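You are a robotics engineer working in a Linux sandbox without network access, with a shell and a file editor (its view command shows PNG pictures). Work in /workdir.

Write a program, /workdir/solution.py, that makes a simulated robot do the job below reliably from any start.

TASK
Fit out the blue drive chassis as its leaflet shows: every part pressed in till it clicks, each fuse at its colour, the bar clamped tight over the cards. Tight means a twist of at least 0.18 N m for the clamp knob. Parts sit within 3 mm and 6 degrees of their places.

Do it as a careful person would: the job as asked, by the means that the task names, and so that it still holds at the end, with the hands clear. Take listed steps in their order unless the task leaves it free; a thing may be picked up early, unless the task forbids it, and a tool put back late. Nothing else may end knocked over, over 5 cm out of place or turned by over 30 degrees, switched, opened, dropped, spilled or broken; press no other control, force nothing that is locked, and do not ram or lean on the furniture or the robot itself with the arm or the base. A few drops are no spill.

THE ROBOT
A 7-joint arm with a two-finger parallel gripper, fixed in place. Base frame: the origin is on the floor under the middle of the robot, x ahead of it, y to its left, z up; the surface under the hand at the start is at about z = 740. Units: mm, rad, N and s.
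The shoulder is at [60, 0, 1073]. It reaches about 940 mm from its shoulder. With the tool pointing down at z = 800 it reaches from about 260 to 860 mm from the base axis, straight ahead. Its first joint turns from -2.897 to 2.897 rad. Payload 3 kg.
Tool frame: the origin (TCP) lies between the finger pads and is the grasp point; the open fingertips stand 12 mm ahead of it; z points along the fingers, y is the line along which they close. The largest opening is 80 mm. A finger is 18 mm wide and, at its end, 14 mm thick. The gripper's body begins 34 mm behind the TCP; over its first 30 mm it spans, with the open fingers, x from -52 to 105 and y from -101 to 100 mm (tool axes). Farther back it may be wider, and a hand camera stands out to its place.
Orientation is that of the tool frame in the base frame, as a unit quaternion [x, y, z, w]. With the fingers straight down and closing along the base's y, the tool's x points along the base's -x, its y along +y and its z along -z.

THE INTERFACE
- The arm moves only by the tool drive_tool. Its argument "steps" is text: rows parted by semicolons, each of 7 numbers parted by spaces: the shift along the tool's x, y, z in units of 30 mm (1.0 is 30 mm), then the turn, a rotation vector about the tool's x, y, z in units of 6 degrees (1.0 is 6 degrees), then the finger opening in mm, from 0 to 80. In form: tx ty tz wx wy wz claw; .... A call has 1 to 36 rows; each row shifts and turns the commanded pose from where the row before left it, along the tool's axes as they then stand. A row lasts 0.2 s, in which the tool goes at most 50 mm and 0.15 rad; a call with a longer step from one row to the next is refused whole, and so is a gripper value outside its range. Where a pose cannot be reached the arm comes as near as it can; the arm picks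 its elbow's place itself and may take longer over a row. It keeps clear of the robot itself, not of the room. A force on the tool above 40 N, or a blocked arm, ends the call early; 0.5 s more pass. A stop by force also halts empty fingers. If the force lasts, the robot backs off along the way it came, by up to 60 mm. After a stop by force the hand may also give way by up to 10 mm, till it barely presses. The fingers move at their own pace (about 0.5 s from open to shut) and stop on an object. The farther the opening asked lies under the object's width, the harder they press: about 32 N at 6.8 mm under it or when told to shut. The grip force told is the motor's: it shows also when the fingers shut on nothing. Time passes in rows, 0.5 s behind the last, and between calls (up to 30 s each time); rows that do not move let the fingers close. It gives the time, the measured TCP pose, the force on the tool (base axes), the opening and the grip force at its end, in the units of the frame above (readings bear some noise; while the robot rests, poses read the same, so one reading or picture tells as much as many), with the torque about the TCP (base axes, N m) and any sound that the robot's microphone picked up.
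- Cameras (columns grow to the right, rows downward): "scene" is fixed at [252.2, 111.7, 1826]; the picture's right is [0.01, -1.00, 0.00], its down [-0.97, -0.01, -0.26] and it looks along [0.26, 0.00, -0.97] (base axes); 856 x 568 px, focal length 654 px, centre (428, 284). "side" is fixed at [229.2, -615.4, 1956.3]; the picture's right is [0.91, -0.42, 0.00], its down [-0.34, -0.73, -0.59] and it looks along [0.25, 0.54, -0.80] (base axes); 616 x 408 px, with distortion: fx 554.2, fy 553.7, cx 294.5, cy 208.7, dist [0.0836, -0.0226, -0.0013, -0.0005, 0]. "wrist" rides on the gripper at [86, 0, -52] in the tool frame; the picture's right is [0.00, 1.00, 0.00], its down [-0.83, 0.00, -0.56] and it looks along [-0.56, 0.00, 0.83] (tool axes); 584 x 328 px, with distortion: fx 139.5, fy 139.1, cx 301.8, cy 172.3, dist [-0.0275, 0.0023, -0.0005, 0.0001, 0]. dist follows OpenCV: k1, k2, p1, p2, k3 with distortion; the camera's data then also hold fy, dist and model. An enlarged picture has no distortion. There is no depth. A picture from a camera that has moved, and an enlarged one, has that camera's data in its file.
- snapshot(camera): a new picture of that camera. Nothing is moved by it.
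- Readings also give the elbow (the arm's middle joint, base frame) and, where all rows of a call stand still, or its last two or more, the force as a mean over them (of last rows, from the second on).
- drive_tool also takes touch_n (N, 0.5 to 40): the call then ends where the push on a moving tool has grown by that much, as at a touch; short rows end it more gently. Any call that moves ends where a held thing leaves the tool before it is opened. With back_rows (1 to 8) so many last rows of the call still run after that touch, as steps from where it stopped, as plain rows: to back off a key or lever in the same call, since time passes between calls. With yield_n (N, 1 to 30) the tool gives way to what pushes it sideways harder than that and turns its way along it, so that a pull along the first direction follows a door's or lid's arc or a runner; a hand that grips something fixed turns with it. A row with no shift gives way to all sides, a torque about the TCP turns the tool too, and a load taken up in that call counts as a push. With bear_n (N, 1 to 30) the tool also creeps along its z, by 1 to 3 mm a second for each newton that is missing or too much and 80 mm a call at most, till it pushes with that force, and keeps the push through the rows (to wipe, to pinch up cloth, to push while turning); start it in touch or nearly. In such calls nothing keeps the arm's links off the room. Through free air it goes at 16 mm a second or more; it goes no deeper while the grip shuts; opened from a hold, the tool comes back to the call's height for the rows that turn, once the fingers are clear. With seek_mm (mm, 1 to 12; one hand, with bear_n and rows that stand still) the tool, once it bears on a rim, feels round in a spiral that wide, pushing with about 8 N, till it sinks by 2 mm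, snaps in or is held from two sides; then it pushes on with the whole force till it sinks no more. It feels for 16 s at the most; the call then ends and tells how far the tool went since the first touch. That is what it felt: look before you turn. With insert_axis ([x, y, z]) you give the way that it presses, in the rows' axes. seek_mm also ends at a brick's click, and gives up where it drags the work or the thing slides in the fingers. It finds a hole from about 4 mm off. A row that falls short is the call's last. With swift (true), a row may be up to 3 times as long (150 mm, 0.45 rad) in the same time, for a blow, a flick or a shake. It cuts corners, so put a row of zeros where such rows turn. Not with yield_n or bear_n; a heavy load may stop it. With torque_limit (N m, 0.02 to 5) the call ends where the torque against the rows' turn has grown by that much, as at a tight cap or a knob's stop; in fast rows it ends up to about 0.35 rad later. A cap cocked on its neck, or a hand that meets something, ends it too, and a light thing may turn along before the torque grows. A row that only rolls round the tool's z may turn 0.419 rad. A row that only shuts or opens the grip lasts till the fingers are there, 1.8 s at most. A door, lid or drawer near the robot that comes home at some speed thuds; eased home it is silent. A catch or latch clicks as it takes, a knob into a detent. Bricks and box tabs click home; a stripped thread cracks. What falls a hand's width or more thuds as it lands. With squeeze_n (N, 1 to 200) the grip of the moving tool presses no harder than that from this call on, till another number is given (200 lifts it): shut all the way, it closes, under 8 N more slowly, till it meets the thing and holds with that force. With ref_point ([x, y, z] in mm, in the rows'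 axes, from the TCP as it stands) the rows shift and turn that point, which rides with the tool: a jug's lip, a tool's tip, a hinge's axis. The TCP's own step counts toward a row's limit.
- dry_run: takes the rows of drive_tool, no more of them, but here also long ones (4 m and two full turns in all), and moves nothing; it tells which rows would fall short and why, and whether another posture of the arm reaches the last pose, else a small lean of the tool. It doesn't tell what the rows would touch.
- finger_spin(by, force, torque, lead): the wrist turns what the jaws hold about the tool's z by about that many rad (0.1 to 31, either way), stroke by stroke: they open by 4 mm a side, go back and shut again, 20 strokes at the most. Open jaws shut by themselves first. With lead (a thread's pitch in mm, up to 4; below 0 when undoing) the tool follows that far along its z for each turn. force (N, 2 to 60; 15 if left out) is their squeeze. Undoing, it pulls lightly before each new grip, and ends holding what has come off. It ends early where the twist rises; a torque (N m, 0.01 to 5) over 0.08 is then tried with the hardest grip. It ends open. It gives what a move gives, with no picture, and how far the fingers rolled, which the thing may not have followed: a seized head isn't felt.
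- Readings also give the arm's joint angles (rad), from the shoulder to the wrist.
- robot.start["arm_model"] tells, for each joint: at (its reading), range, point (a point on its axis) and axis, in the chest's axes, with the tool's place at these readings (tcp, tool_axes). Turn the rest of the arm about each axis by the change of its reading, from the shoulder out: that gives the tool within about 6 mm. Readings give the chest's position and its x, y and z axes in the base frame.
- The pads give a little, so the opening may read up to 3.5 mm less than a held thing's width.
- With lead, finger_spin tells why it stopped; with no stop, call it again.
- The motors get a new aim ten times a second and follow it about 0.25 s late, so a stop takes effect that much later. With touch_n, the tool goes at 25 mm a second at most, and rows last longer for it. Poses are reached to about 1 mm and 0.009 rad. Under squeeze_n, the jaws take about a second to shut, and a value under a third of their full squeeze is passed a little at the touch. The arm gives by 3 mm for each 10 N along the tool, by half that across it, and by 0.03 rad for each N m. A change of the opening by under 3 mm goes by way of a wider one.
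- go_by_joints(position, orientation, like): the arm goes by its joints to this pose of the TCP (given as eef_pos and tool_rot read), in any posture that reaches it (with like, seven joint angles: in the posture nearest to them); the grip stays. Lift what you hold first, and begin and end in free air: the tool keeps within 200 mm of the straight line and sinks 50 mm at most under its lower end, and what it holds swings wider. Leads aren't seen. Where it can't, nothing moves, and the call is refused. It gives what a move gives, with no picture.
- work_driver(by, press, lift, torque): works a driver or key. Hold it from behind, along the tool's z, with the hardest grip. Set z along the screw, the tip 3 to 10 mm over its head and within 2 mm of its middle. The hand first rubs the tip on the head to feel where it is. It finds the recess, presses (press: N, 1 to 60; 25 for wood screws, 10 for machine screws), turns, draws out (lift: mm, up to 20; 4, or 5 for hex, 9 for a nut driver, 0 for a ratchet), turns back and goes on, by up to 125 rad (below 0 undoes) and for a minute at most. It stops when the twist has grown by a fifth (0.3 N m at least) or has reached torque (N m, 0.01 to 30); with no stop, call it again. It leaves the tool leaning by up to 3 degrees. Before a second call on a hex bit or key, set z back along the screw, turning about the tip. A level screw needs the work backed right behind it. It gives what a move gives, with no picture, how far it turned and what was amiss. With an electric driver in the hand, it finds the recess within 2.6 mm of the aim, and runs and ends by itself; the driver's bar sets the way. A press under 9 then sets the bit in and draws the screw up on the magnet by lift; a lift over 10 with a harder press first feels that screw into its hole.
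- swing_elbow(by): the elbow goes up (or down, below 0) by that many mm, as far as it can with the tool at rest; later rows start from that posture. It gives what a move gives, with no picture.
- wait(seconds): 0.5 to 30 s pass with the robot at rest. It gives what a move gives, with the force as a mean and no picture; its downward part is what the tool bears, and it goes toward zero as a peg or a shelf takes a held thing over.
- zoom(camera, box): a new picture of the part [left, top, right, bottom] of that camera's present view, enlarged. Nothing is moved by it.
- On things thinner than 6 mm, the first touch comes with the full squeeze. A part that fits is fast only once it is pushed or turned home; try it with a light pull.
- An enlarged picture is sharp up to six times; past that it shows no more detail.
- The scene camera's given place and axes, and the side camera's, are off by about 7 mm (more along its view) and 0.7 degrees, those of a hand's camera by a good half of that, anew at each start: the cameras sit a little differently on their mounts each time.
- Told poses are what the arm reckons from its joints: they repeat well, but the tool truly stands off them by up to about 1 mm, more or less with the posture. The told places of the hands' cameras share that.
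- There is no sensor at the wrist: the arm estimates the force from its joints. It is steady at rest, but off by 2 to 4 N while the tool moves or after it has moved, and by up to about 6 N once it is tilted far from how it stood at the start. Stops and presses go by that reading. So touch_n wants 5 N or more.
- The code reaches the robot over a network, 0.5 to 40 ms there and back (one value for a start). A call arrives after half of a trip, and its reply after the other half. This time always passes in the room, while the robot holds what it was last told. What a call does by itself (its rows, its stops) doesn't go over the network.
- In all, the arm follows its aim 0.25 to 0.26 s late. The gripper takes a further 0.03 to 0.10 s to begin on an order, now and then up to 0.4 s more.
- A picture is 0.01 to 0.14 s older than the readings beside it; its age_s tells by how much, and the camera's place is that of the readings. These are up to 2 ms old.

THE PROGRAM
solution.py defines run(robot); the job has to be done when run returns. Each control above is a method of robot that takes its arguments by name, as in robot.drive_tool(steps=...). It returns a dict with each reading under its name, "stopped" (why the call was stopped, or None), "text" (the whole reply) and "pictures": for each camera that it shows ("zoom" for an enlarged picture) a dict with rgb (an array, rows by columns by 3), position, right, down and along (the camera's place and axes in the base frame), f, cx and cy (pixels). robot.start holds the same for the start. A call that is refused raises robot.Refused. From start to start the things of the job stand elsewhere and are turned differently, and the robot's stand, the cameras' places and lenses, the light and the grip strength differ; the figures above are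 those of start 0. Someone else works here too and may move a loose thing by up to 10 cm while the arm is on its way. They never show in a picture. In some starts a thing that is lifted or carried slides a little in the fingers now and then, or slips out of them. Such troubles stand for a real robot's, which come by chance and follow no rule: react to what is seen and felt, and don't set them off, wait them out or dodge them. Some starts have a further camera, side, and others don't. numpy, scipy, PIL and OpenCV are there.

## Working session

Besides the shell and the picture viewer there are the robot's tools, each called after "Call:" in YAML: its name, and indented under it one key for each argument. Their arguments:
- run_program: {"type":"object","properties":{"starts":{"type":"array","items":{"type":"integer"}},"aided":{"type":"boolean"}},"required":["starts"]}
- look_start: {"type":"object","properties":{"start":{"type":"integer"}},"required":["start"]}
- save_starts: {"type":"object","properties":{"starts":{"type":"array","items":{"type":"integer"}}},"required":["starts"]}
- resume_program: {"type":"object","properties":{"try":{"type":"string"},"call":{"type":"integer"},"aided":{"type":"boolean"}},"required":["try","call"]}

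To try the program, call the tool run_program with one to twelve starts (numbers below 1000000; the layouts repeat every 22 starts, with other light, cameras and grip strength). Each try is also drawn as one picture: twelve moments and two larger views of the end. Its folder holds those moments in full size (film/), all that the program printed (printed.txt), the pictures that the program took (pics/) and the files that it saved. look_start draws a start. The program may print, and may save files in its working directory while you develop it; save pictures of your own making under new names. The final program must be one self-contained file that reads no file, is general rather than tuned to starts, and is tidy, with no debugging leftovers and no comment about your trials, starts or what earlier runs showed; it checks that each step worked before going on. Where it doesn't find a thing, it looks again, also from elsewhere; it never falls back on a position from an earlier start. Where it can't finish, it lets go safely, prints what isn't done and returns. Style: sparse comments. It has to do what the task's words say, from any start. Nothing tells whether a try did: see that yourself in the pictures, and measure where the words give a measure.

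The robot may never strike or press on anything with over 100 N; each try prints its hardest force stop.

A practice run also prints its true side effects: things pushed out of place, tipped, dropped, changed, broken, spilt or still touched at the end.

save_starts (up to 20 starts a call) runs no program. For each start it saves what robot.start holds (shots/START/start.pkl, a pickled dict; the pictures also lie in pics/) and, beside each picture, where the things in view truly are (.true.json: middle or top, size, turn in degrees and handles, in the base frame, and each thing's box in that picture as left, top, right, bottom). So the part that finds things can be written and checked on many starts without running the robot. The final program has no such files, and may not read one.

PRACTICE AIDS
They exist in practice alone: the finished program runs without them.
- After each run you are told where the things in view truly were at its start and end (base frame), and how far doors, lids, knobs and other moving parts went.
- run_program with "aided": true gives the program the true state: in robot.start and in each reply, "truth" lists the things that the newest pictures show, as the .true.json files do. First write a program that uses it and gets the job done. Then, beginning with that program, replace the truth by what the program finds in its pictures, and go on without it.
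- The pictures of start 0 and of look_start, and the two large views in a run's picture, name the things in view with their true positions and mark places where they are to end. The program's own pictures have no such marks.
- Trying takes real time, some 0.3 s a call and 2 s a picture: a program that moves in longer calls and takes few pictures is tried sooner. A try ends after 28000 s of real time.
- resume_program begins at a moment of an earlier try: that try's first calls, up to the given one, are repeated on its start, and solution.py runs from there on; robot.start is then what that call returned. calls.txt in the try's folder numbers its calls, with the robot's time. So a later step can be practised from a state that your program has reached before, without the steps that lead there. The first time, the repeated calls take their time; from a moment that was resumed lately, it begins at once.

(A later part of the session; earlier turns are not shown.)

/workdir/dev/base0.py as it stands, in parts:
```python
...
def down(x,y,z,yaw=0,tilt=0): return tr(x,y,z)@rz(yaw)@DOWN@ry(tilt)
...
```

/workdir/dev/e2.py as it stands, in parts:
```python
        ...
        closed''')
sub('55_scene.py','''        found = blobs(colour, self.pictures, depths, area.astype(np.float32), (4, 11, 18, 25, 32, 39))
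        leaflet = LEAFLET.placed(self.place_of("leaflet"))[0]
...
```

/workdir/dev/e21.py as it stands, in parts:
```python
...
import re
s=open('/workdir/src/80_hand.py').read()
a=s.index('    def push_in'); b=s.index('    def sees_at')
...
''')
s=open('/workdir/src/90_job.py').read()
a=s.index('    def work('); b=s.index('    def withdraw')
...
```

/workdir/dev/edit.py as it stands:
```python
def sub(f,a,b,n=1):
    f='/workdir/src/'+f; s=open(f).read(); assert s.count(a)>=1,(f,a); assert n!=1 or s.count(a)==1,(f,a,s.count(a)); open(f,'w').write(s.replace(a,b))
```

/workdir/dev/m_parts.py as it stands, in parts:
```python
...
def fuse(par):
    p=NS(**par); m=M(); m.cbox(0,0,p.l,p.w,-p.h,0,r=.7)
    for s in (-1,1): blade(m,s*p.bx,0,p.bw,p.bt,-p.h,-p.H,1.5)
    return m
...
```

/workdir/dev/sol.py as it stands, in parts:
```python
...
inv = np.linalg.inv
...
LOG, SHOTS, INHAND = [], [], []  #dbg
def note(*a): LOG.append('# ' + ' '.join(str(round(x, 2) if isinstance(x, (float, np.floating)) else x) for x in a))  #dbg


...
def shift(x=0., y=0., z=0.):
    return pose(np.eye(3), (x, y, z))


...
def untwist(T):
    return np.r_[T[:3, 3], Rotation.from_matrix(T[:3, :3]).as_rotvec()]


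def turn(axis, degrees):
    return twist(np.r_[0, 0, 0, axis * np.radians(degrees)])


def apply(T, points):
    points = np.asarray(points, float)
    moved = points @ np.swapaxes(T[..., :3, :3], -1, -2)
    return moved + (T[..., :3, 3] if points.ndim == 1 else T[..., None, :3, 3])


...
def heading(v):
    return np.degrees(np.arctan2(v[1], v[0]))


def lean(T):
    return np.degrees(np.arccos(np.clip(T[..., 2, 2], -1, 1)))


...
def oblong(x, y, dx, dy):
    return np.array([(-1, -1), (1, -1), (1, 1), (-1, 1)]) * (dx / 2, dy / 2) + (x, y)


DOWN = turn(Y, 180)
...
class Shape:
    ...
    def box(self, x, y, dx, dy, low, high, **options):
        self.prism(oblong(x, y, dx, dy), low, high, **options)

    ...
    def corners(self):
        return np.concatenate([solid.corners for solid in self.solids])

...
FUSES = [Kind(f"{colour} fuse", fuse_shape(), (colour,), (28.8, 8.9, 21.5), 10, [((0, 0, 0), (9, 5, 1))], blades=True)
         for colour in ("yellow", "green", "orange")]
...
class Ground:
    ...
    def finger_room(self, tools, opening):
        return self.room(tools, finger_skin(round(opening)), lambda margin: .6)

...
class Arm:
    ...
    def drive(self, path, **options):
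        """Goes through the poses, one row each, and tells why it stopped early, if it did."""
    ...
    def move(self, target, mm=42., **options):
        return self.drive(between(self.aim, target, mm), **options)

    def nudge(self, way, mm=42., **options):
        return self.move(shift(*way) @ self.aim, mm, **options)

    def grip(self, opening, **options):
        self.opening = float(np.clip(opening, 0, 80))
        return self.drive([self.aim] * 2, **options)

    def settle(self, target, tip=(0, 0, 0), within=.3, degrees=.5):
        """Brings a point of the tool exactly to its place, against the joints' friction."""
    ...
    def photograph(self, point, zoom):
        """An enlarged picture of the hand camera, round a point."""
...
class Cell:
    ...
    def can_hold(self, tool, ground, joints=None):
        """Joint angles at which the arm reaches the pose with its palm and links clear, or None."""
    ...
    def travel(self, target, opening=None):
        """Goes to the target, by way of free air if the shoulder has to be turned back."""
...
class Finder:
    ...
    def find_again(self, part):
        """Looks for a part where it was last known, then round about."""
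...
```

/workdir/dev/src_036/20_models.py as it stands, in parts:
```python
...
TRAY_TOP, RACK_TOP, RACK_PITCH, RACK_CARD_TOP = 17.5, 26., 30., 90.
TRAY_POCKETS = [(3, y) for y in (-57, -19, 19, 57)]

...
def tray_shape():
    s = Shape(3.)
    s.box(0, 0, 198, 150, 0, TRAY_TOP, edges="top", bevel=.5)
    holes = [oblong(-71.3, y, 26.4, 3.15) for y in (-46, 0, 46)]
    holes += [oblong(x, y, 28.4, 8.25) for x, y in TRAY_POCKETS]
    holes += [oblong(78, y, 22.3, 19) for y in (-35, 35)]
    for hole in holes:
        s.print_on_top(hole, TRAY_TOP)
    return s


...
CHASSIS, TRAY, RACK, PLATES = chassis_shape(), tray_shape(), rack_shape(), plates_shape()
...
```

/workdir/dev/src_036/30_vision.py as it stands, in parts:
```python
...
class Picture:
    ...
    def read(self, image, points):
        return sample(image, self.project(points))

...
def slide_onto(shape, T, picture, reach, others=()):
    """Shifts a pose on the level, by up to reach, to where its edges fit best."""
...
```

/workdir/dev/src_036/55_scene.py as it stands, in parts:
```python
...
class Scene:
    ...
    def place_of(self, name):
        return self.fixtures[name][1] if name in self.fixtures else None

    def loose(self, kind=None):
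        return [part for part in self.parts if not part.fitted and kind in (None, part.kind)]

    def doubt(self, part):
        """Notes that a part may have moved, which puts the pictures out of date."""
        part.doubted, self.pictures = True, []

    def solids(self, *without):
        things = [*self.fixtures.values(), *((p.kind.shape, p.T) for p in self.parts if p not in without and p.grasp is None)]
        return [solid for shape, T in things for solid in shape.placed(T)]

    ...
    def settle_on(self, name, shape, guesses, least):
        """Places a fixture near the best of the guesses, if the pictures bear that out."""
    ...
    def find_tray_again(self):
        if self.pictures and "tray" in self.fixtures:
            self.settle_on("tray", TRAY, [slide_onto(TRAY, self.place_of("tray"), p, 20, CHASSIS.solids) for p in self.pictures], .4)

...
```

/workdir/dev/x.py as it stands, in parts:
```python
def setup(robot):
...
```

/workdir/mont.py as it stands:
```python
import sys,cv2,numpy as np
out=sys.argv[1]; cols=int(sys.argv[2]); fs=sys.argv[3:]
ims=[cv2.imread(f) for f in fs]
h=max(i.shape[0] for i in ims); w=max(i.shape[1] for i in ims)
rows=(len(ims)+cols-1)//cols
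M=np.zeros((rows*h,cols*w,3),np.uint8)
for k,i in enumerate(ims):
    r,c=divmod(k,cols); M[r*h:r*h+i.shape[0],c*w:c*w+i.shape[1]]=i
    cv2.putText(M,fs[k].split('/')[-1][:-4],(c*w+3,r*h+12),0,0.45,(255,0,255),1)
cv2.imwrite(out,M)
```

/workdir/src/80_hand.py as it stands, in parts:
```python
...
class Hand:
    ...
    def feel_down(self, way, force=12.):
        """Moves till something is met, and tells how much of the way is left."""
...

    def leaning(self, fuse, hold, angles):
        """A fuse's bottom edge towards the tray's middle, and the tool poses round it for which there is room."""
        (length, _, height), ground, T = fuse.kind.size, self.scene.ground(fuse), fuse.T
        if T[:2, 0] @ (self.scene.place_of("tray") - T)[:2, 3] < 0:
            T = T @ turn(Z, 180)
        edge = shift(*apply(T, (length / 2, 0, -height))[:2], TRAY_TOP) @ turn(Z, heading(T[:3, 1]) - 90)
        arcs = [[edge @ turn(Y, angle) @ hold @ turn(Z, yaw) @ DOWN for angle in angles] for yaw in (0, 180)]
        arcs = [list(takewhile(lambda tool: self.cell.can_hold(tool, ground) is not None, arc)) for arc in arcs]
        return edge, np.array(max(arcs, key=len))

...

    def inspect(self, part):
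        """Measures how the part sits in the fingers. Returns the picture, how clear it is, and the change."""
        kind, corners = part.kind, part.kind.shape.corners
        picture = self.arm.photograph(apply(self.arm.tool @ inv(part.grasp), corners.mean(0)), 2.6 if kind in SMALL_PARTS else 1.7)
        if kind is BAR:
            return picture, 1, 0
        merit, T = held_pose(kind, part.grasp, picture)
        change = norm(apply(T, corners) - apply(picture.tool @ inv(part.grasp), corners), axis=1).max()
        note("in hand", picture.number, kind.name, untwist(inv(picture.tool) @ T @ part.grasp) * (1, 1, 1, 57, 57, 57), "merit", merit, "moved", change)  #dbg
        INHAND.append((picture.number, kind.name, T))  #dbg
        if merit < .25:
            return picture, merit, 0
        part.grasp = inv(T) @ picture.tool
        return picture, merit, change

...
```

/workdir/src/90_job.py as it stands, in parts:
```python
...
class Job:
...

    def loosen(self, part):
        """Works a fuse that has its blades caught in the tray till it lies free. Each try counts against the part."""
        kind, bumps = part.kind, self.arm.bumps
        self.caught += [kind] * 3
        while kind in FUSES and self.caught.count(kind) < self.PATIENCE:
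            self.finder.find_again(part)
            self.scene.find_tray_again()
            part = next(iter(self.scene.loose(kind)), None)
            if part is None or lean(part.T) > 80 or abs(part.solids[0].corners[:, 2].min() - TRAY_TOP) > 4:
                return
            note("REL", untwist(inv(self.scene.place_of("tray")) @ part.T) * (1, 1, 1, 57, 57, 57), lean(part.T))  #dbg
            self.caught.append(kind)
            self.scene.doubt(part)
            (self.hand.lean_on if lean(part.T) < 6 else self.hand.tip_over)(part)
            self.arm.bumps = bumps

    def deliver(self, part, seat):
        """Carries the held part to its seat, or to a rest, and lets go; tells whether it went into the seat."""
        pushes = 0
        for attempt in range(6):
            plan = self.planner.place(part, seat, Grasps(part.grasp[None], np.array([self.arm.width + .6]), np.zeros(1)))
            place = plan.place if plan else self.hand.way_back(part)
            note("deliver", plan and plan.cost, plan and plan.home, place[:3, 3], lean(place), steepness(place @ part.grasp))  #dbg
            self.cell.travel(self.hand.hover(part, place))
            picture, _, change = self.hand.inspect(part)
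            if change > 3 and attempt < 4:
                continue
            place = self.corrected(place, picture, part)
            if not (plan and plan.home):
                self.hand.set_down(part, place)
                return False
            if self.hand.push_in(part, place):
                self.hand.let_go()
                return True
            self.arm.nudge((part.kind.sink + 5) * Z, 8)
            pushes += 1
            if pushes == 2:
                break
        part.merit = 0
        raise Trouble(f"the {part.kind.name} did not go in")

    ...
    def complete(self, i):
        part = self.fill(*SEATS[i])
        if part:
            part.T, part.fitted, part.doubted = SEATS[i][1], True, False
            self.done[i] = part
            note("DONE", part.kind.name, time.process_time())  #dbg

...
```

Call:
resume_program:
  try: "037_start73"
  call: 413

```text
start 73: the program ran to its end; ended at 649 s after 34 calls; force stops 0; side effects: none; picture: runs/044_start73/film.png
truly, at the start (base frame, mm): retaining bar middle [556.0, 42.0, 756.0], turned -95.0 degrees; main card middle [616.0, 337.0, 788.0], turned -87.0 degrees; axis card middle [613.0, 394.0, 788.0], turned -87.0 degrees; axis card middle [619.0, 274.0, 788.0], turned -87.0 degrees; axis card middle [615.0, 364.0, 788.0], turned -87.0 degrees; axis card middle [618.0, 304.0, 788.0], turned -87.0 degrees; yellow fuse middle [610.0, -190.0, 763.0], turned -90.0 degrees; green fuse middle [640.0, -236.0, 764.0], turned -98.0 degrees; orange fuse middle [641.0, -99.0, 744.0], turned 31.0 degrees; relay middle [843.0, -237.0, 758.0], turned 164.0 degrees; relay middle [580.0, -306.0, 758.0], turned 31.0 degrees; terminal block middle [455.0, 32.0, 754.0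], turned -88.0 degrees; terminal block middle [537.0, -119.0, 754.0], turned 145.0 degrees; terminal block middle [495.0, -139.0, 754.0], turned 149.0 degrees; terminal block middle [465.0, -27.0, 754.0], turned 177.0 degrees; clamp knob middle [783.0, 307.0, 748.0], turned 73.0 degrees
truly, at the end (base frame, mm): retaining bar middle [556.0, 42.0, 756.0], turned -95.0 degrees; main card middle [751.0, 140.0, 797.0], turned -90.0 degrees; axis card middle [751.0, 105.0, 797.0], turned -90.0 degrees; axis card middle [750.0, 9.0, 798.0], turned -90.0 degrees; axis card middle [750.0, 73.0, 797.0], turned -90.0 degrees; axis card middle [750.0, 41.0, 798.0], turned -90.0 degrees; yellow fuse middle [652.0, 200.0, 769.0], turned -90.0 degrees; green fuse middle [637.0, -241.0, 763.0], turned -99.0 degrees; orange fuse middle [641.0, -94.0, 744.0], turned 22.0 degrees; relay middle [843.0, -237.0, 758.0], turned 164.0 degrees; relay middle [580.0, -306.0, 758.0], turned 31.0 degrees; terminal block middle [455.0, 32.0, 754.0], turned -88.0 degrees; terminal block middle [537.0, -119.0, 754.0], turned 145.0 degrees; terminal block middle [495.0, -139.0, 754.0], turned 149.0 degrees; terminal block middle [465.0, -27.0, 754.0], turned 177.0 degrees; clamp knob middle [783.0, 307.0, 748.0], turned 73.0 degrees
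-0.12204613496289443
   rel [-42.4  -46.3   39.9   -2.73   0.34  -7.22] 0.96 tray [ -25.16 -264.5     0.39   -0.1     0.15   -0.3 ] 0.78
squeeze tool [ -89.21 -310.52   26.94] [-0.05 -8.07] err [-0.41 -0.23 -0.38] F [0.4 0.8 1.1] T [-0.15, 0.53, 0.19] w 71.8 37.7 None
   rel [-44.65 -48.54  40.55  -3.25  -2.35 -10.28] 0.56 tray [ -25.04 -260.41    0.64    0.27    0.15    1.94] 0.39
squeeze tool [ -88.81 -310.52   27.34] [-0.05 -8.07] err [-0.01 -0.23  0.02] F [ 0.3 -0.5  0.2] T [-0.1, 0.07, -0.01] w 70.7 37.0 None
   rel [-48.25 -47.68  41.93  -3.85  -3.74 -11.44] 0.9 tray [ -22.47 -259.98    0.55    0.38    0.47    2.58] 0.39
squeeze tool [ -89.21 -310.72   27.44] [-0.14 -7.99] err [-0.41 -0.43  0.12] F [ 2.3 -2.2 -1.6] T [-0.03, 0.88, 0.15] w 69.7 38.0 None
   rel [-46.65 -47.55  41.69  -3.58  -3.94 -11.4 ] 0.9 tray [ -24.48 -261.47    0.88    0.14    0.27    2.11] 0.39
squeeze tool [ -89.22 -310.62   27.74] [-0.15 -8.16] err [-0.41 -0.33  0.42] F [ 2.1 -1.4 -0.6] T [-0.06, 0.85, 0.29] w 68.6 38.4 None
   rel [-47.93 -47.01  41.21  -3.29  -4.19 -11.16] 0.96 tray [ -23.81 -262.49    1.3     0.1     0.31    2.27] 0.39
squeeze tool [ -88.71 -310.72   27.54] [-0.12 -8.16] err [ 0.09 -0.43  0.22] F [-0.5 -1.   1.2] T [0.14, 0.28, 0.1] w 67.8 39.4 None
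   rel [-49.54 -46.77  41.07  -3.43  -4.23 -10.92] 0.97 tray [ -21.76 -263.9     1.37   -0.07    0.26    2.12] 0.37
squeeze tool [ -89.21 -310.92   27.74] [-0.07 -8.24] err [-0.41 -0.63  0.42] F [-1.1 -1.3  1.2] T [0.18, -0.15, -0.14] w 66.4 37.5 None
   rel [-53.62 -46.51  40.83  -3.36  -4.1  -10.9 ] 0.97 tray [ -19.09 -265.28    1.41   -0.02    0.38    1.89] 0.38
squeeze tool [ -88.82 -310.21   28.44] [-0.12 -8.81] err [-0.01  0.08  1.12] F [-1.2 -0.2  5.4] T [-0.12, 0.33, 0.24] w 64.8 37.6 None
   rel [-54.61 -46.6   41.15  -3.5   -5.06 -11.45] 0.94 tray [ -19.26 -263.84    1.78    0.04    0.35    2.95] 0.35
squeeze tool [ -88.72 -310.52   27.74] [-0.04 -7.91] err [ 0.09 -0.23  0.42] F [-1.   0.6  6.6] T [0.11, 0.09, -0.23] w 63.7 37.5 None
   rel [-55.69 -46.    40.33  -3.07  -4.35 -10.84] 0.95 tray [ -17.82 -266.03    1.87   -0.17    0.22    2.08] 0.38
REL [-52.98 -45.93  39.5   -1.    -1.19  -8.25] 0.878502278383738
```

```bash
cd /workdir; R=$(ls -d runs/*start73 | tail -1); cat $R/printed.txt | cut -c1-200 | head -22;  python3 mont.py pics/a.png 4 $(ls $R/pics/*zoom.png | head -12)
```

```text
-0.12204613496289443
   rel [-42.4  -46.3   39.9   -2.73   0.34  -7.22] 0.96 tray [ -25.16 -264.5     0.39   -0.1     0.15   -0.3 ] 0.78
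squeeze tool [ -89.21 -310.52   26.94] [-0.05 -8.07] err [-0.41 -0.23 -0.38] F [0.4 0.8 1.1] T [-0.15, 0.53, 0.19] w 71.8 37.7 None
   rel [-44.65 -48.54  40.55  -3.25  -2.35 -10.28] 0.56 tray [ -25.04 -260.41    0.64    0.27    0.15    1.94] 0.39
squeeze tool [ -88.81 -310.52   27.34] [-0.05 -8.07] err [-0.01 -0.23  0.02] F [ 0.3 -0.5  0.2] T [-0.1, 0.07, -0.01] w 70.7 37.0 None
   rel [-48.25 -47.68  41.93  -3.85  -3.74 -11.44] 0.9 tray [ -22.47 -259.98    0.55    0.38    0.47    2.58] 0.39
squeeze tool [ -89.21 -310.72   27.44] [-0.14 -7.99] err [-0.41 -0.43  0.12] F [ 2.3 -2.2 -1.6] T [-0.03, 0.88, 0.15] w 69.7 38.0 None
   rel [-46.65 -47.55  41.69  -3.58  -3.94 -11.4 ] 0.9 tray [ -24.48 -261.47    0.88    0.14    0.27    2.11] 0.39
squeeze tool [ -89.22 -310.62   27.74] [-0.15 -8.16] err [-0.41 -0.33  0.42] F [ 2.1 -1.4 -0.6] T [-0.06, 0.85, 0.29] w 68.6 38.4 None
   rel [-47.93 -47.01  41.21  -3.29  -4.19 -11.16] 0.96 tray [ -23.81 -262.49    1.3     0.1     0.31    2.27] 0.39
squeeze tool [ -88.71 -310.72   27.54] [-0.12 -8.16] err [ 0.09 -0.43  0.22] F [-0.5 -1.   1.2] T [0.14, 0.28, 0.1] w 67.8 39.4 None
   rel [-49.54 -46.77  41.07  -3.43  -4.23 -10.92] 0.97 tray [ -21.76 -263.9     1.37   -0.07    0.26    2.12] 0.37
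squeeze tool [ -89.21 -310.92   27.74] [-0.07 -8.24] err [-0.41 -0.63  0.42] F [-1.1 -1.3  1.2] T [0.18, -0.15, -0.14] w 66.4 37.5 None
   rel [-53.62 -46.51  40.83  -3.36  -4.1  -10.9 ] 0.97 tray [ -19.09 -265.28    1.41   -0.02    0.38    1.89] 0.38
squeeze tool [ -88.82 -310.21   28.44] [-0.12 -8.81] err [-0.01  0.08  1.12] F [-1.2 -0.2  5.4] T [-0.12, 0.33, 0.24] w 64.8 37.6 None
   rel [-54.61 -46.6   41.15  -3.5   -5.06 -11.45] 0.94 tray [ -19.26 -263.84    1.78    0.04    0.35    2.95] 0.35
squeeze tool [ -88.72 -310.52   27.74] [-0.04 -7.91] err [ 0.09 -0.23  0.42] F [-1.   0.6  6.6] T [0.11, 0.09, -0.23] w 63.7 37.5 None
   rel [-55.69 -46.    40.33  -3.07  -4.35 -10.84] 0.95 tray [ -17.82 -266.03    1.87   -0.17    0.22    2.08] 0.38
REL [-52.98 -45.93  39.5   -1.    -1.19  -8.25] 0.878502278383738
```

View /workdir/pics/a.png

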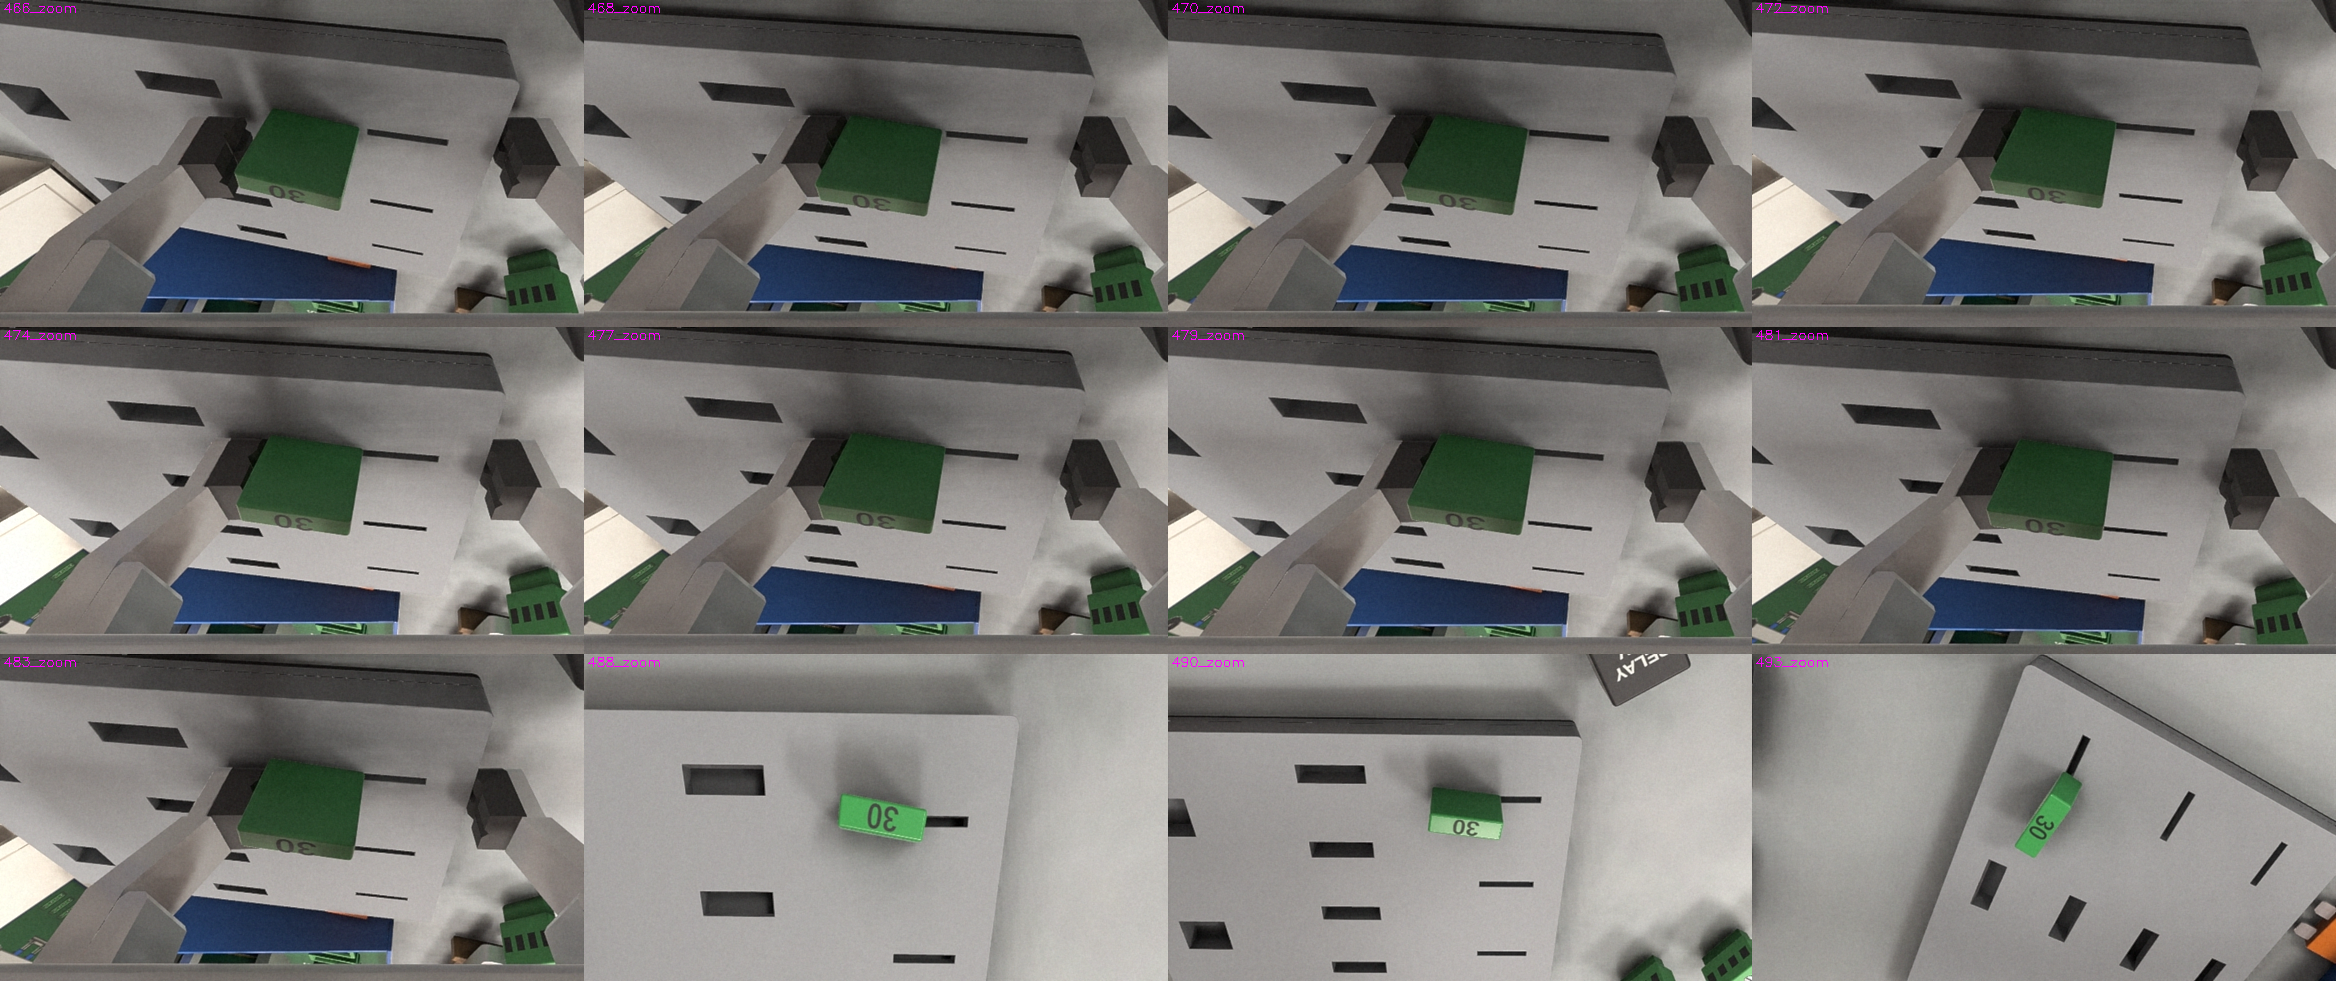

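```bash
cd /workdir && python3 - <<'E'
import sys; sys.path.insert(0,'dev')
from edit import sub
s=open('src/80_hand.py').read()
a=s.index("    def leaning(self, fuse, hold, angles):"); b=s.index("    def inspect(self, part):")
new='''    def slide_along(self, fuse):
        """Squeezes a fuse that is stuck in the tray towards the slots, with one finger outside the tray's end."""
        arm, tray, ground = self.arm, self.scene.place_of("tray"), self.scene.ground(fuse)
        x, y, _ = apply(inv(tray), fuse.middle)
        span = x + (fuse.kind.size[0] + TRAY_LENGTH) / 2
        tools = [tray @ shift((span - TRAY_LENGTH) / 2 + .6, y, TRAY_TOP + 10) @ turn(Y, -9) @ turn(Z, yaw) @ DOWN for yaw in (90, -90)]
        for tool in tools:
            if span < 75 and ground.finger_room(tool[None], 80)[0] >= 0 and self.cell.can_hold(tool, ground) is not None:
                up = -32 * tool[:3, 2]
                self.cell.travel(shift(*up) @ tool, min(80, span + 10))
                arm.settle(shift(*up) @ tool, within=.6)
                if self.feel_down(-up) < 3:
                    arm.grip(0)
                    for _ in range(10):
                        if arm.width < span - (x - SLOT_X) or arm.drive([arm.aim] * 8):
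                            break
                    arm.photograph(fuse.middle, 2.2)  #dbg
                    arm.grip(arm.width + 8)
                arm.nudge(up, 7)
                return

    def tip_over(self, fuse):
        """Tips a fuse on the tray over its bottom edge. The fingertips roll on the tray and so hold that down."""
        arm, (length, width, height), ground, T = self.arm, fuse.kind.size, self.scene.ground(fuse), fuse.T
        if T[:2, 0] @ (self.scene.place_of("tray") - T)[:2, 3] < 0:
            T = T @ turn(Z, 180)
        edge = shift(*apply(T, (length / 2, 0, -height))[:2], TRAY_TOP - 4) @ turn(Z, heading(T[:3, 1]) - 90)
        arcs = [[edge @ turn(Y, angle) @ shift(-8, 0, 12) @ turn(Z, yaw) @ DOWN for angle in range(12, 52, 3)] for yaw in (0, 180)]
        arc = max((list(takewhile(lambda tool: self.cell.can_hold(shift(z=4) @ tool, ground) is not None, arc)) for arc in arcs), key=len)
        for _ in range(2 if len(arc) > 6 else 0):
            self.cell.travel(shift(z=35) @ arc[0], width + 6)
            if self.feel_down(-30 * Z) > 3:
                break
            arm.move(arc[0], 1)
            arm.grip(0)
            arm.drive([*arc, arc[-1]])
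            arm.photograph(fuse.middle, 2.6)  #dbg
            arm.grip(width + 6)
            arm.nudge(35 * Z, 7)
            fuse.T = edge @ shift(z=4) @ turn(Y, max(lean(T) + 40, 70)) @ shift(-length / 2, 0, height)

'''
open('src/80_hand.py','w').write(s[:a]+new+s[b:])
s=open('src/90_job.py').read()
a=s.index("    def loosen(self, part):"); b=s.index("    def deliver(self, part, seat):")
new='''    def loosen(self, part):
        """Works a fuse whose blades are caught in the tray into a slot, or over. Each try counts against the part."""
        kind, bumps, slid = part.kind, self.arm.bumps, False
        self.caught += [kind] * 3
        while kind in FUSES and self.caught.count(kind) < self.PATIENCE:
            self.finder.find_again(part)
            self.scene.find_tray_again()
            part = next(iter(self.scene.loose(kind)), None)
            if part is None or lean(part.T) > 80 or abs(part.solids[0].corners[:, 2].min() - TRAY_TOP) > 4:
                return
            note("REL", untwist(inv(self.scene.place_of("tray")) @ part.T) * (1, 1, 1, 57, 57, 57), lean(part.T))  #dbg
            if lean(part.T) < 15 and apply(inv(self.scene.place_of("tray")), part.middle)[0] > SLOT_X + 2:
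                self.hand.slide_along(part)
                slid = True
            elif slid:
                return
            else:
                self.hand.tip_over(part)
            self.caught.append(kind)
            self.scene.doubt(part)
            self.arm.bumps, part.merit = bumps, 0

'''
open('src/90_job.py','w').write(s[:a]+new+s[b:])
sub('20_models.py',"TRAY_POCKETS = [(3, y) for y in (-57, -19, 19, 57)]","TRAY_LENGTH, SLOT_X, TRAY_POCKETS = 198, -71.3, [(3, y) for y in (-57, -19, 19, 57)]")
sub('20_models.py',"s.box(0, 0, 198, 150,","s.box(0, 0, TRAY_LENGTH, 150,")
sub('20_models.py',"oblong(-71.3, y, 26.4, 3.15)","oblong(SLOT_X, y, 26.4, 3.15)")
sub('55_scene.py','''            self.settle_on("tray", TRAY, [slide_onto(TRAY, self.place_of("tray"), p, 20, CHASSIS.solids) for p in self.pictures], .4)''',
'''            turned = [self.place_of("tray") @ turn(Z, yaw) for yaw in range(-6, 7, 3)]
            self.settle_on("tray", TRAY, [slide_onto(TRAY, T, p, 25, CHASSIS.solids) for T in turned for p in self.pictures[:3]], .4)''')
E
cat > dev/x_pin1.py <<'E'


def run(robot):
    job, arm, sc, part = setup(robot)
    try:
        job.loosen(part)
        job.complete(6)
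    except Exception: traceback.print_exc()
    open("log.txt", "w").write("\n".join(LOG))
    print("\n".join(l[:150] for l in LOG if l.startswith(("# REL", "# TROUBLE", "# DONE", "# tray [", "# plan"))))
E
cat dev/x_pin.py dev/x_pin1.py > dev/x.py && ./build.sh dev dev/x.py; grep -n "def slide_onto" -A24 src/30_vision.py
```

```text
2630 solution.py
186:def slide_onto(shape, T, picture, reach, others=()):
187-    """Shifts a pose on the level, by up to reach, to where its edges fit best."""
188-    points, pixels, normals = visible_edges(shape, T, picture, others)
189-    if len(points) < 3:
190-        return T
191-    points = apply(T, points)
192-    scale = picture.scale(points.mean(0))
193-    steps, strength = picture.edge_profiles(pixels, normals, round(1.5 * reach * scale))
194-    strength = ndimage.gaussian_filter1d(np.minimum(strength, .8), max(.7 * scale, 1), axis=1)
195-    rates = np.array([((picture.project(points + axis) - pixels) * normals).sum(1) for axis in (X, Y)])
196-    moves = grid(-reach, reach + .1, -reach, reach + .1, max(.5, reach / 15)).reshape(-1, 3)
197-    index = np.clip(((moves[:, :2] @ rates - steps[0]) * 2).round().astype(int), 0, len(steps) - 1)
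198-    return shift(*moves[strength[np.arange(len(points)), index].sum(1).argmax()]) @ T
199-
200-
201-def best_match(features, template, points, yaws):
202-    """Slides a template, turned to each yaw, over features that were read at a grid of points."""
203-    best, step = (-np.inf, None), points[1, 0, 0] - points[0, 0, 0]
204-    for yaw in yaws:
205-        patch = template(yaw, step).astype(np.float32)
206-        half = len(patch) // 2
207-        padded = cv2.copyMakeBorder(features, half, half, half, half, cv2.BORDER_CONSTANT)
208-        _, score, _, (j, i) = cv2.minMaxLoc(cv2.matchTemplate(padded, patch, cv2.TM_CCORR))
209-        if score > best[0]:
210-            best = (score, shift(*points[i, j]) @ turn(Z, yaw))
```

Call:
resume_program:
  try: "037_start73"
  call: 413

```text
start 73: the program ran to its end; ended at 1125 s after 307 calls; force stops 2, the hardest at 40 N; side effects: none; picture: runs/045_start73/film.png
truly, at the start (base frame, mm): retaining bar middle [556.0, 42.0, 756.0], turned -95.0 degrees; main card middle [616.0, 337.0, 788.0], turned -87.0 degrees; axis card middle [613.0, 394.0, 788.0], turned -87.0 degrees; axis card middle [619.0, 274.0, 788.0], turned -87.0 degrees; axis card middle [615.0, 364.0, 788.0], turned -87.0 degrees; axis card middle [618.0, 304.0, 788.0], turned -87.0 degrees; yellow fuse middle [610.0, -190.0, 763.0], turned -90.0 degrees; green fuse middle [640.0, -236.0, 764.0], turned -98.0 degrees; orange fuse middle [641.0, -99.0, 744.0], turned 31.0 degrees; relay middle [843.0, -237.0, 758.0], turned 164.0 degrees; relay middle [580.0, -306.0, 758.0], turned 31.0 degrees; terminal block middle [455.0, 32.0, 754.0], turned -88.0 degrees; terminal block middle [537.0, -119.0, 754.0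], turned 145.0 degrees; terminal block middle [495.0, -139.0, 754.0], turned 149.0 degrees; terminal block middle [465.0, -27.0, 754.0], turned 177.0 degrees; clamp knob middle [783.0, 307.0, 748.0], turned 73.0 degrees
truly, at the end (base frame, mm): retaining bar middle [556.0, 42.0, 756.0], turned -95.0 degrees; main card middle [751.0, 140.0, 797.0], turned -90.0 degrees; axis card middle [751.0, 105.0, 797.0], turned -90.0 degrees; axis card middle [750.0, 9.0, 798.0], turned -90.0 degrees; axis card middle [750.0, 73.0, 797.0], turned -90.0 degrees; axis card middle [750.0, 41.0, 798.0], turned -90.0 degrees; yellow fuse middle [652.0, 200.0, 769.0], turned -90.0 degrees; green fuse middle [626.0, -229.0, 763.0], turned -91.0 degrees; orange fuse middle [641.0, -93.0, 744.0], turned 164.0 degrees; relay middle [843.0, -237.0, 758.0], turned 164.0 degrees; relay middle [580.0, -306.0, 758.0], turned 31.0 degrees; terminal block middle [455.0, 32.0, 754.0], turned -88.0 degrees; terminal block middle [537.0, -119.0, 754.0], turned 145.0 degrees; terminal block middle [495.0, -139.0, 754.0], turned 149.0 degrees; terminal block middle [465.0, -27.0, 754.0], turned 177.0 degrees; clamp knob middle [783.0, 307.0, 748.0], turned 73.0 degrees
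At 1125 s the green fuse did not come free.
# tray [ -25.73 -264.38    0.37   -0.1    -0.01   -0.24] 0.89
# REL [-42.18 -46.03  39.84  -0.02  -0.92  -7.28] 0.95
# tray [ -19.59 -264.75    0.31   -0.11    0.12   -0.5 ] 0.92
# REL [-50.71 -46.04  40.    -1.86   1.89 171.02] 1.79
# tray [ -12.2  -264.46    0.2    -0.1     0.15    0.03] 0.9
# REL [-65.33 -47.22  41.65 -17.55   0.2  176.01] 11.24
# tray [  -5.98 -263.9     0.26   -0.08    0.16    0.61] 0.88
# REL [-75.18 -46.42  41.76  -1.04 -10.33  -5.26] 10.29
# plan green fuse [ -78.64 -311.34   31.71] cost 0.19 home True tilt 5.31 opening 20.9 [ 0.61  0.   -3.78]
# tray [  -6.02 -262.95    0.35   -0.13    0.08    0.38] 0.79
# REL [-75.4  -46.31  42.85  -1.14 -10.81  -4.88] 10.86
# tray [  -6.42 -262.69    0.39   -0.1     0.1    -0.01] 0.82
# REL [-72.78 -46.41  39.41  -0.06  -0.21  -1.4 ] 0.2
# tray [  -6.25 -262.65    0.49   -0.07    0.11    0.01] 0.82
# REL [-72.68 -46.25  39.55  -0.23  -0.19  -1.46] 0.31
# tray [  -6.42 -262.63    0.51   -0.06    0.11   -0.08] 0.82
# REL [-72.65 -46.14  39.59  -0.16   0.35 178.23] 0.29
# tray [  -6.5  -262.73    0.51    0.04    0.16   -0.13] 0.88
# REL [-71.38 -46.16  39.74  -0.21  -1.03   0.14] 0.89
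# tray [  -6.5  -262.74    0.41   -0.      0.12   -0.19] 0.84
# REL [ -72.86  -45.39   39.21    0.78   -0.64 -178.09] 0.56
# tray [  -7.56 -262.21    0.41   -0.04    0.12   -0.39] 0.82
# REL [-72.42 -45.54  39.47  -0.12  -0.28   0.3 ] 0.22
# tray [  -8.38 -261.89    0.43   -0.04    0.12   -0.71] 0.82
# REL [-72.77 -45.21  39.45  -0.16  -0.22   0.11] 0.22
# tray [  -8.12 -261.      0.51    0.08    0.09   -1.07] 0.87
# REL [-72.39 -45.2   39.1   -0.49  -0.32   0.68] 0.47
# TROUBLE the green fuse did not come free
```

```bash
cd /workdir; R=$(ls -d runs/*start73 | tail -1); cat $R/printed.txt | cut -c1-200
```

```text
At 1125 s the green fuse did not come free.
# tray [ -25.73 -264.38    0.37   -0.1    -0.01   -0.24] 0.89
# REL [-42.18 -46.03  39.84  -0.02  -0.92  -7.28] 0.95
# tray [ -19.59 -264.75    0.31   -0.11    0.12   -0.5 ] 0.92
# REL [-50.71 -46.04  40.    -1.86   1.89 171.02] 1.79
# tray [ -12.2  -264.46    0.2    -0.1     0.15    0.03] 0.9
# REL [-65.33 -47.22  41.65 -17.55   0.2  176.01] 11.24
# tray [  -5.98 -263.9     0.26   -0.08    0.16    0.61] 0.88
# REL [-75.18 -46.42  41.76  -1.04 -10.33  -5.26] 10.29
# plan green fuse [ -78.64 -311.34   31.71] cost 0.19 home True tilt 5.31 opening 20.9 [ 0.61  0.   -3.78]
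# tray [  -6.02 -262.95    0.35   -0.13    0.08    0.38] 0.79
# REL [-75.4  -46.31  42.85  -1.14 -10.81  -4.88] 10.86
# tray [  -6.42 -262.69    0.39   -0.1     0.1    -0.01] 0.82
# REL [-72.78 -46.41  39.41  -0.06  -0.21  -1.4 ] 0.2
# tray [  -6.25 -262.65    0.49   -0.07    0.11    0.01] 0.82
# REL [-72.68 -46.25  39.55  -0.23  -0.19  -1.46] 0.31
# tray [  -6.42 -262.63    0.51   -0.06    0.11   -0.08] 0.82
# REL [-72.65 -46.14  39.59  -0.16   0.35 178.23] 0.29
# tray [  -6.5  -262.73    0.51    0.04    0.16   -0.13] 0.88
# REL [-71.38 -46.16  39.74  -0.21  -1.03   0.14] 0.89
# tray [  -6.5  -262.74    0.41   -0.      0.12   -0.19] 0.84
# REL [ -72.86  -45.39   39.21    0.78   -0.64 -178.09] 0.56
# tray [  -7.56 -262.21    0.41   -0.04    0.12   -0.39] 0.82
# REL [-72.42 -45.54  39.47  -0.12  -0.28   0.3 ] 0.22
# tray [  -8.38 -261.89    0.43   -0.04    0.12   -0.71] 0.82
# REL [-72.77 -45.21  39.45  -0.16  -0.22   0.11] 0.22
# tray [  -8.12 -261.      0.51    0.08    0.09   -1.07] 0.87
# REL [-72.39 -45.2   39.1   -0.49  -0.32   0.68] 0.47
# TROUBLE the green fuse did not come free
```

```bash
cd /workdir; ls; ls src dev runs | head -120; wc -l src/*
```

```text
build.sh
dev
grid.py
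mont.py
pics
runs
shots
solution.py
src
start0
zm.sh
dev:
bak
base0.py
ch.pkl
ch3.pkl
coarse.pkl
coarse.py
collect.py
e1.py
e2.py
e20.py
e21.py
e22.py
e3.py
edit.py
fix.pkl
hand.pkl
hand_data.py
hand_r.pkl
hand_r2.pkl
hand_r4.pkl
lay.py
lg.py
loc.pkl
m1.py
m_ch.py
m_ch2.py
m_ch3.py
m_hand.py
m_pad.py
m_parts.py
m_rib.py
meas.py
mk_hand.py
off.py
ortho.py
q3.py
q4.py
q5.py
q6.py
re_clutter.py
rs.py
s1.py
s2.py
s3.py
scene0.log
scene0.pkl
scene1.log
scene1.pkl
scene10.log
scene10.pkl
scene11.log
scene11.pkl
scene12.log
scene12.pkl
scene13.log
scene13.pkl
scene14.log
scene14.pkl
scene15.log
scene15.pkl
scene16.log
scene16.pkl
scene17.log
scene17.pkl
scene18.log
scene18.pkl
scene19.log
scene19.pkl
scene2.log
scene2.pkl
scene20.log
scene20.pkl
scene21.log
scene21.pkl
scene3.log
scene3.pkl
scene4.log
scene4.pkl
scene5.log
scene5.pkl
scene6.log
scene6.pkl
scene7.log
scene7.pkl
scene8.log
scene8.pkl
scene9.log
scene9.pkl
sfm.py
sol.py
src_036
src_before_0216
src_before_branch
src_before_fix19
src_before_plates
src_before_pocket
src_before_rock
src_before_roll
t_blob.py
t_cal.py
t_drop.py
t_fix.py
t_hand.py
t_hand2.py
t_hand3.py
t_hand4.py
t_hand5.py
t_ins.py
t_k.py
t_loc.py
t_moved.py
t_plan.py
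t_q.py
t_stock.out
t_stock.py
t_stroke.py
t_sym.py
t_w.py
tile.py
   213 src/10_geometry.py
   180 src/20_models.py
   270 src/30_vision.py
   138 src/35_parts.py
   265 src/40_finding.py
    96 src/45_ground.py
   211 src/50_arm.py
   153 src/55_scene.py
   172 src/60_cell.py
   154 src/65_finder.py
   246 src/70_planner.py
   256 src/80_hand.py
   213 src/90_job.py
  2567 total
```

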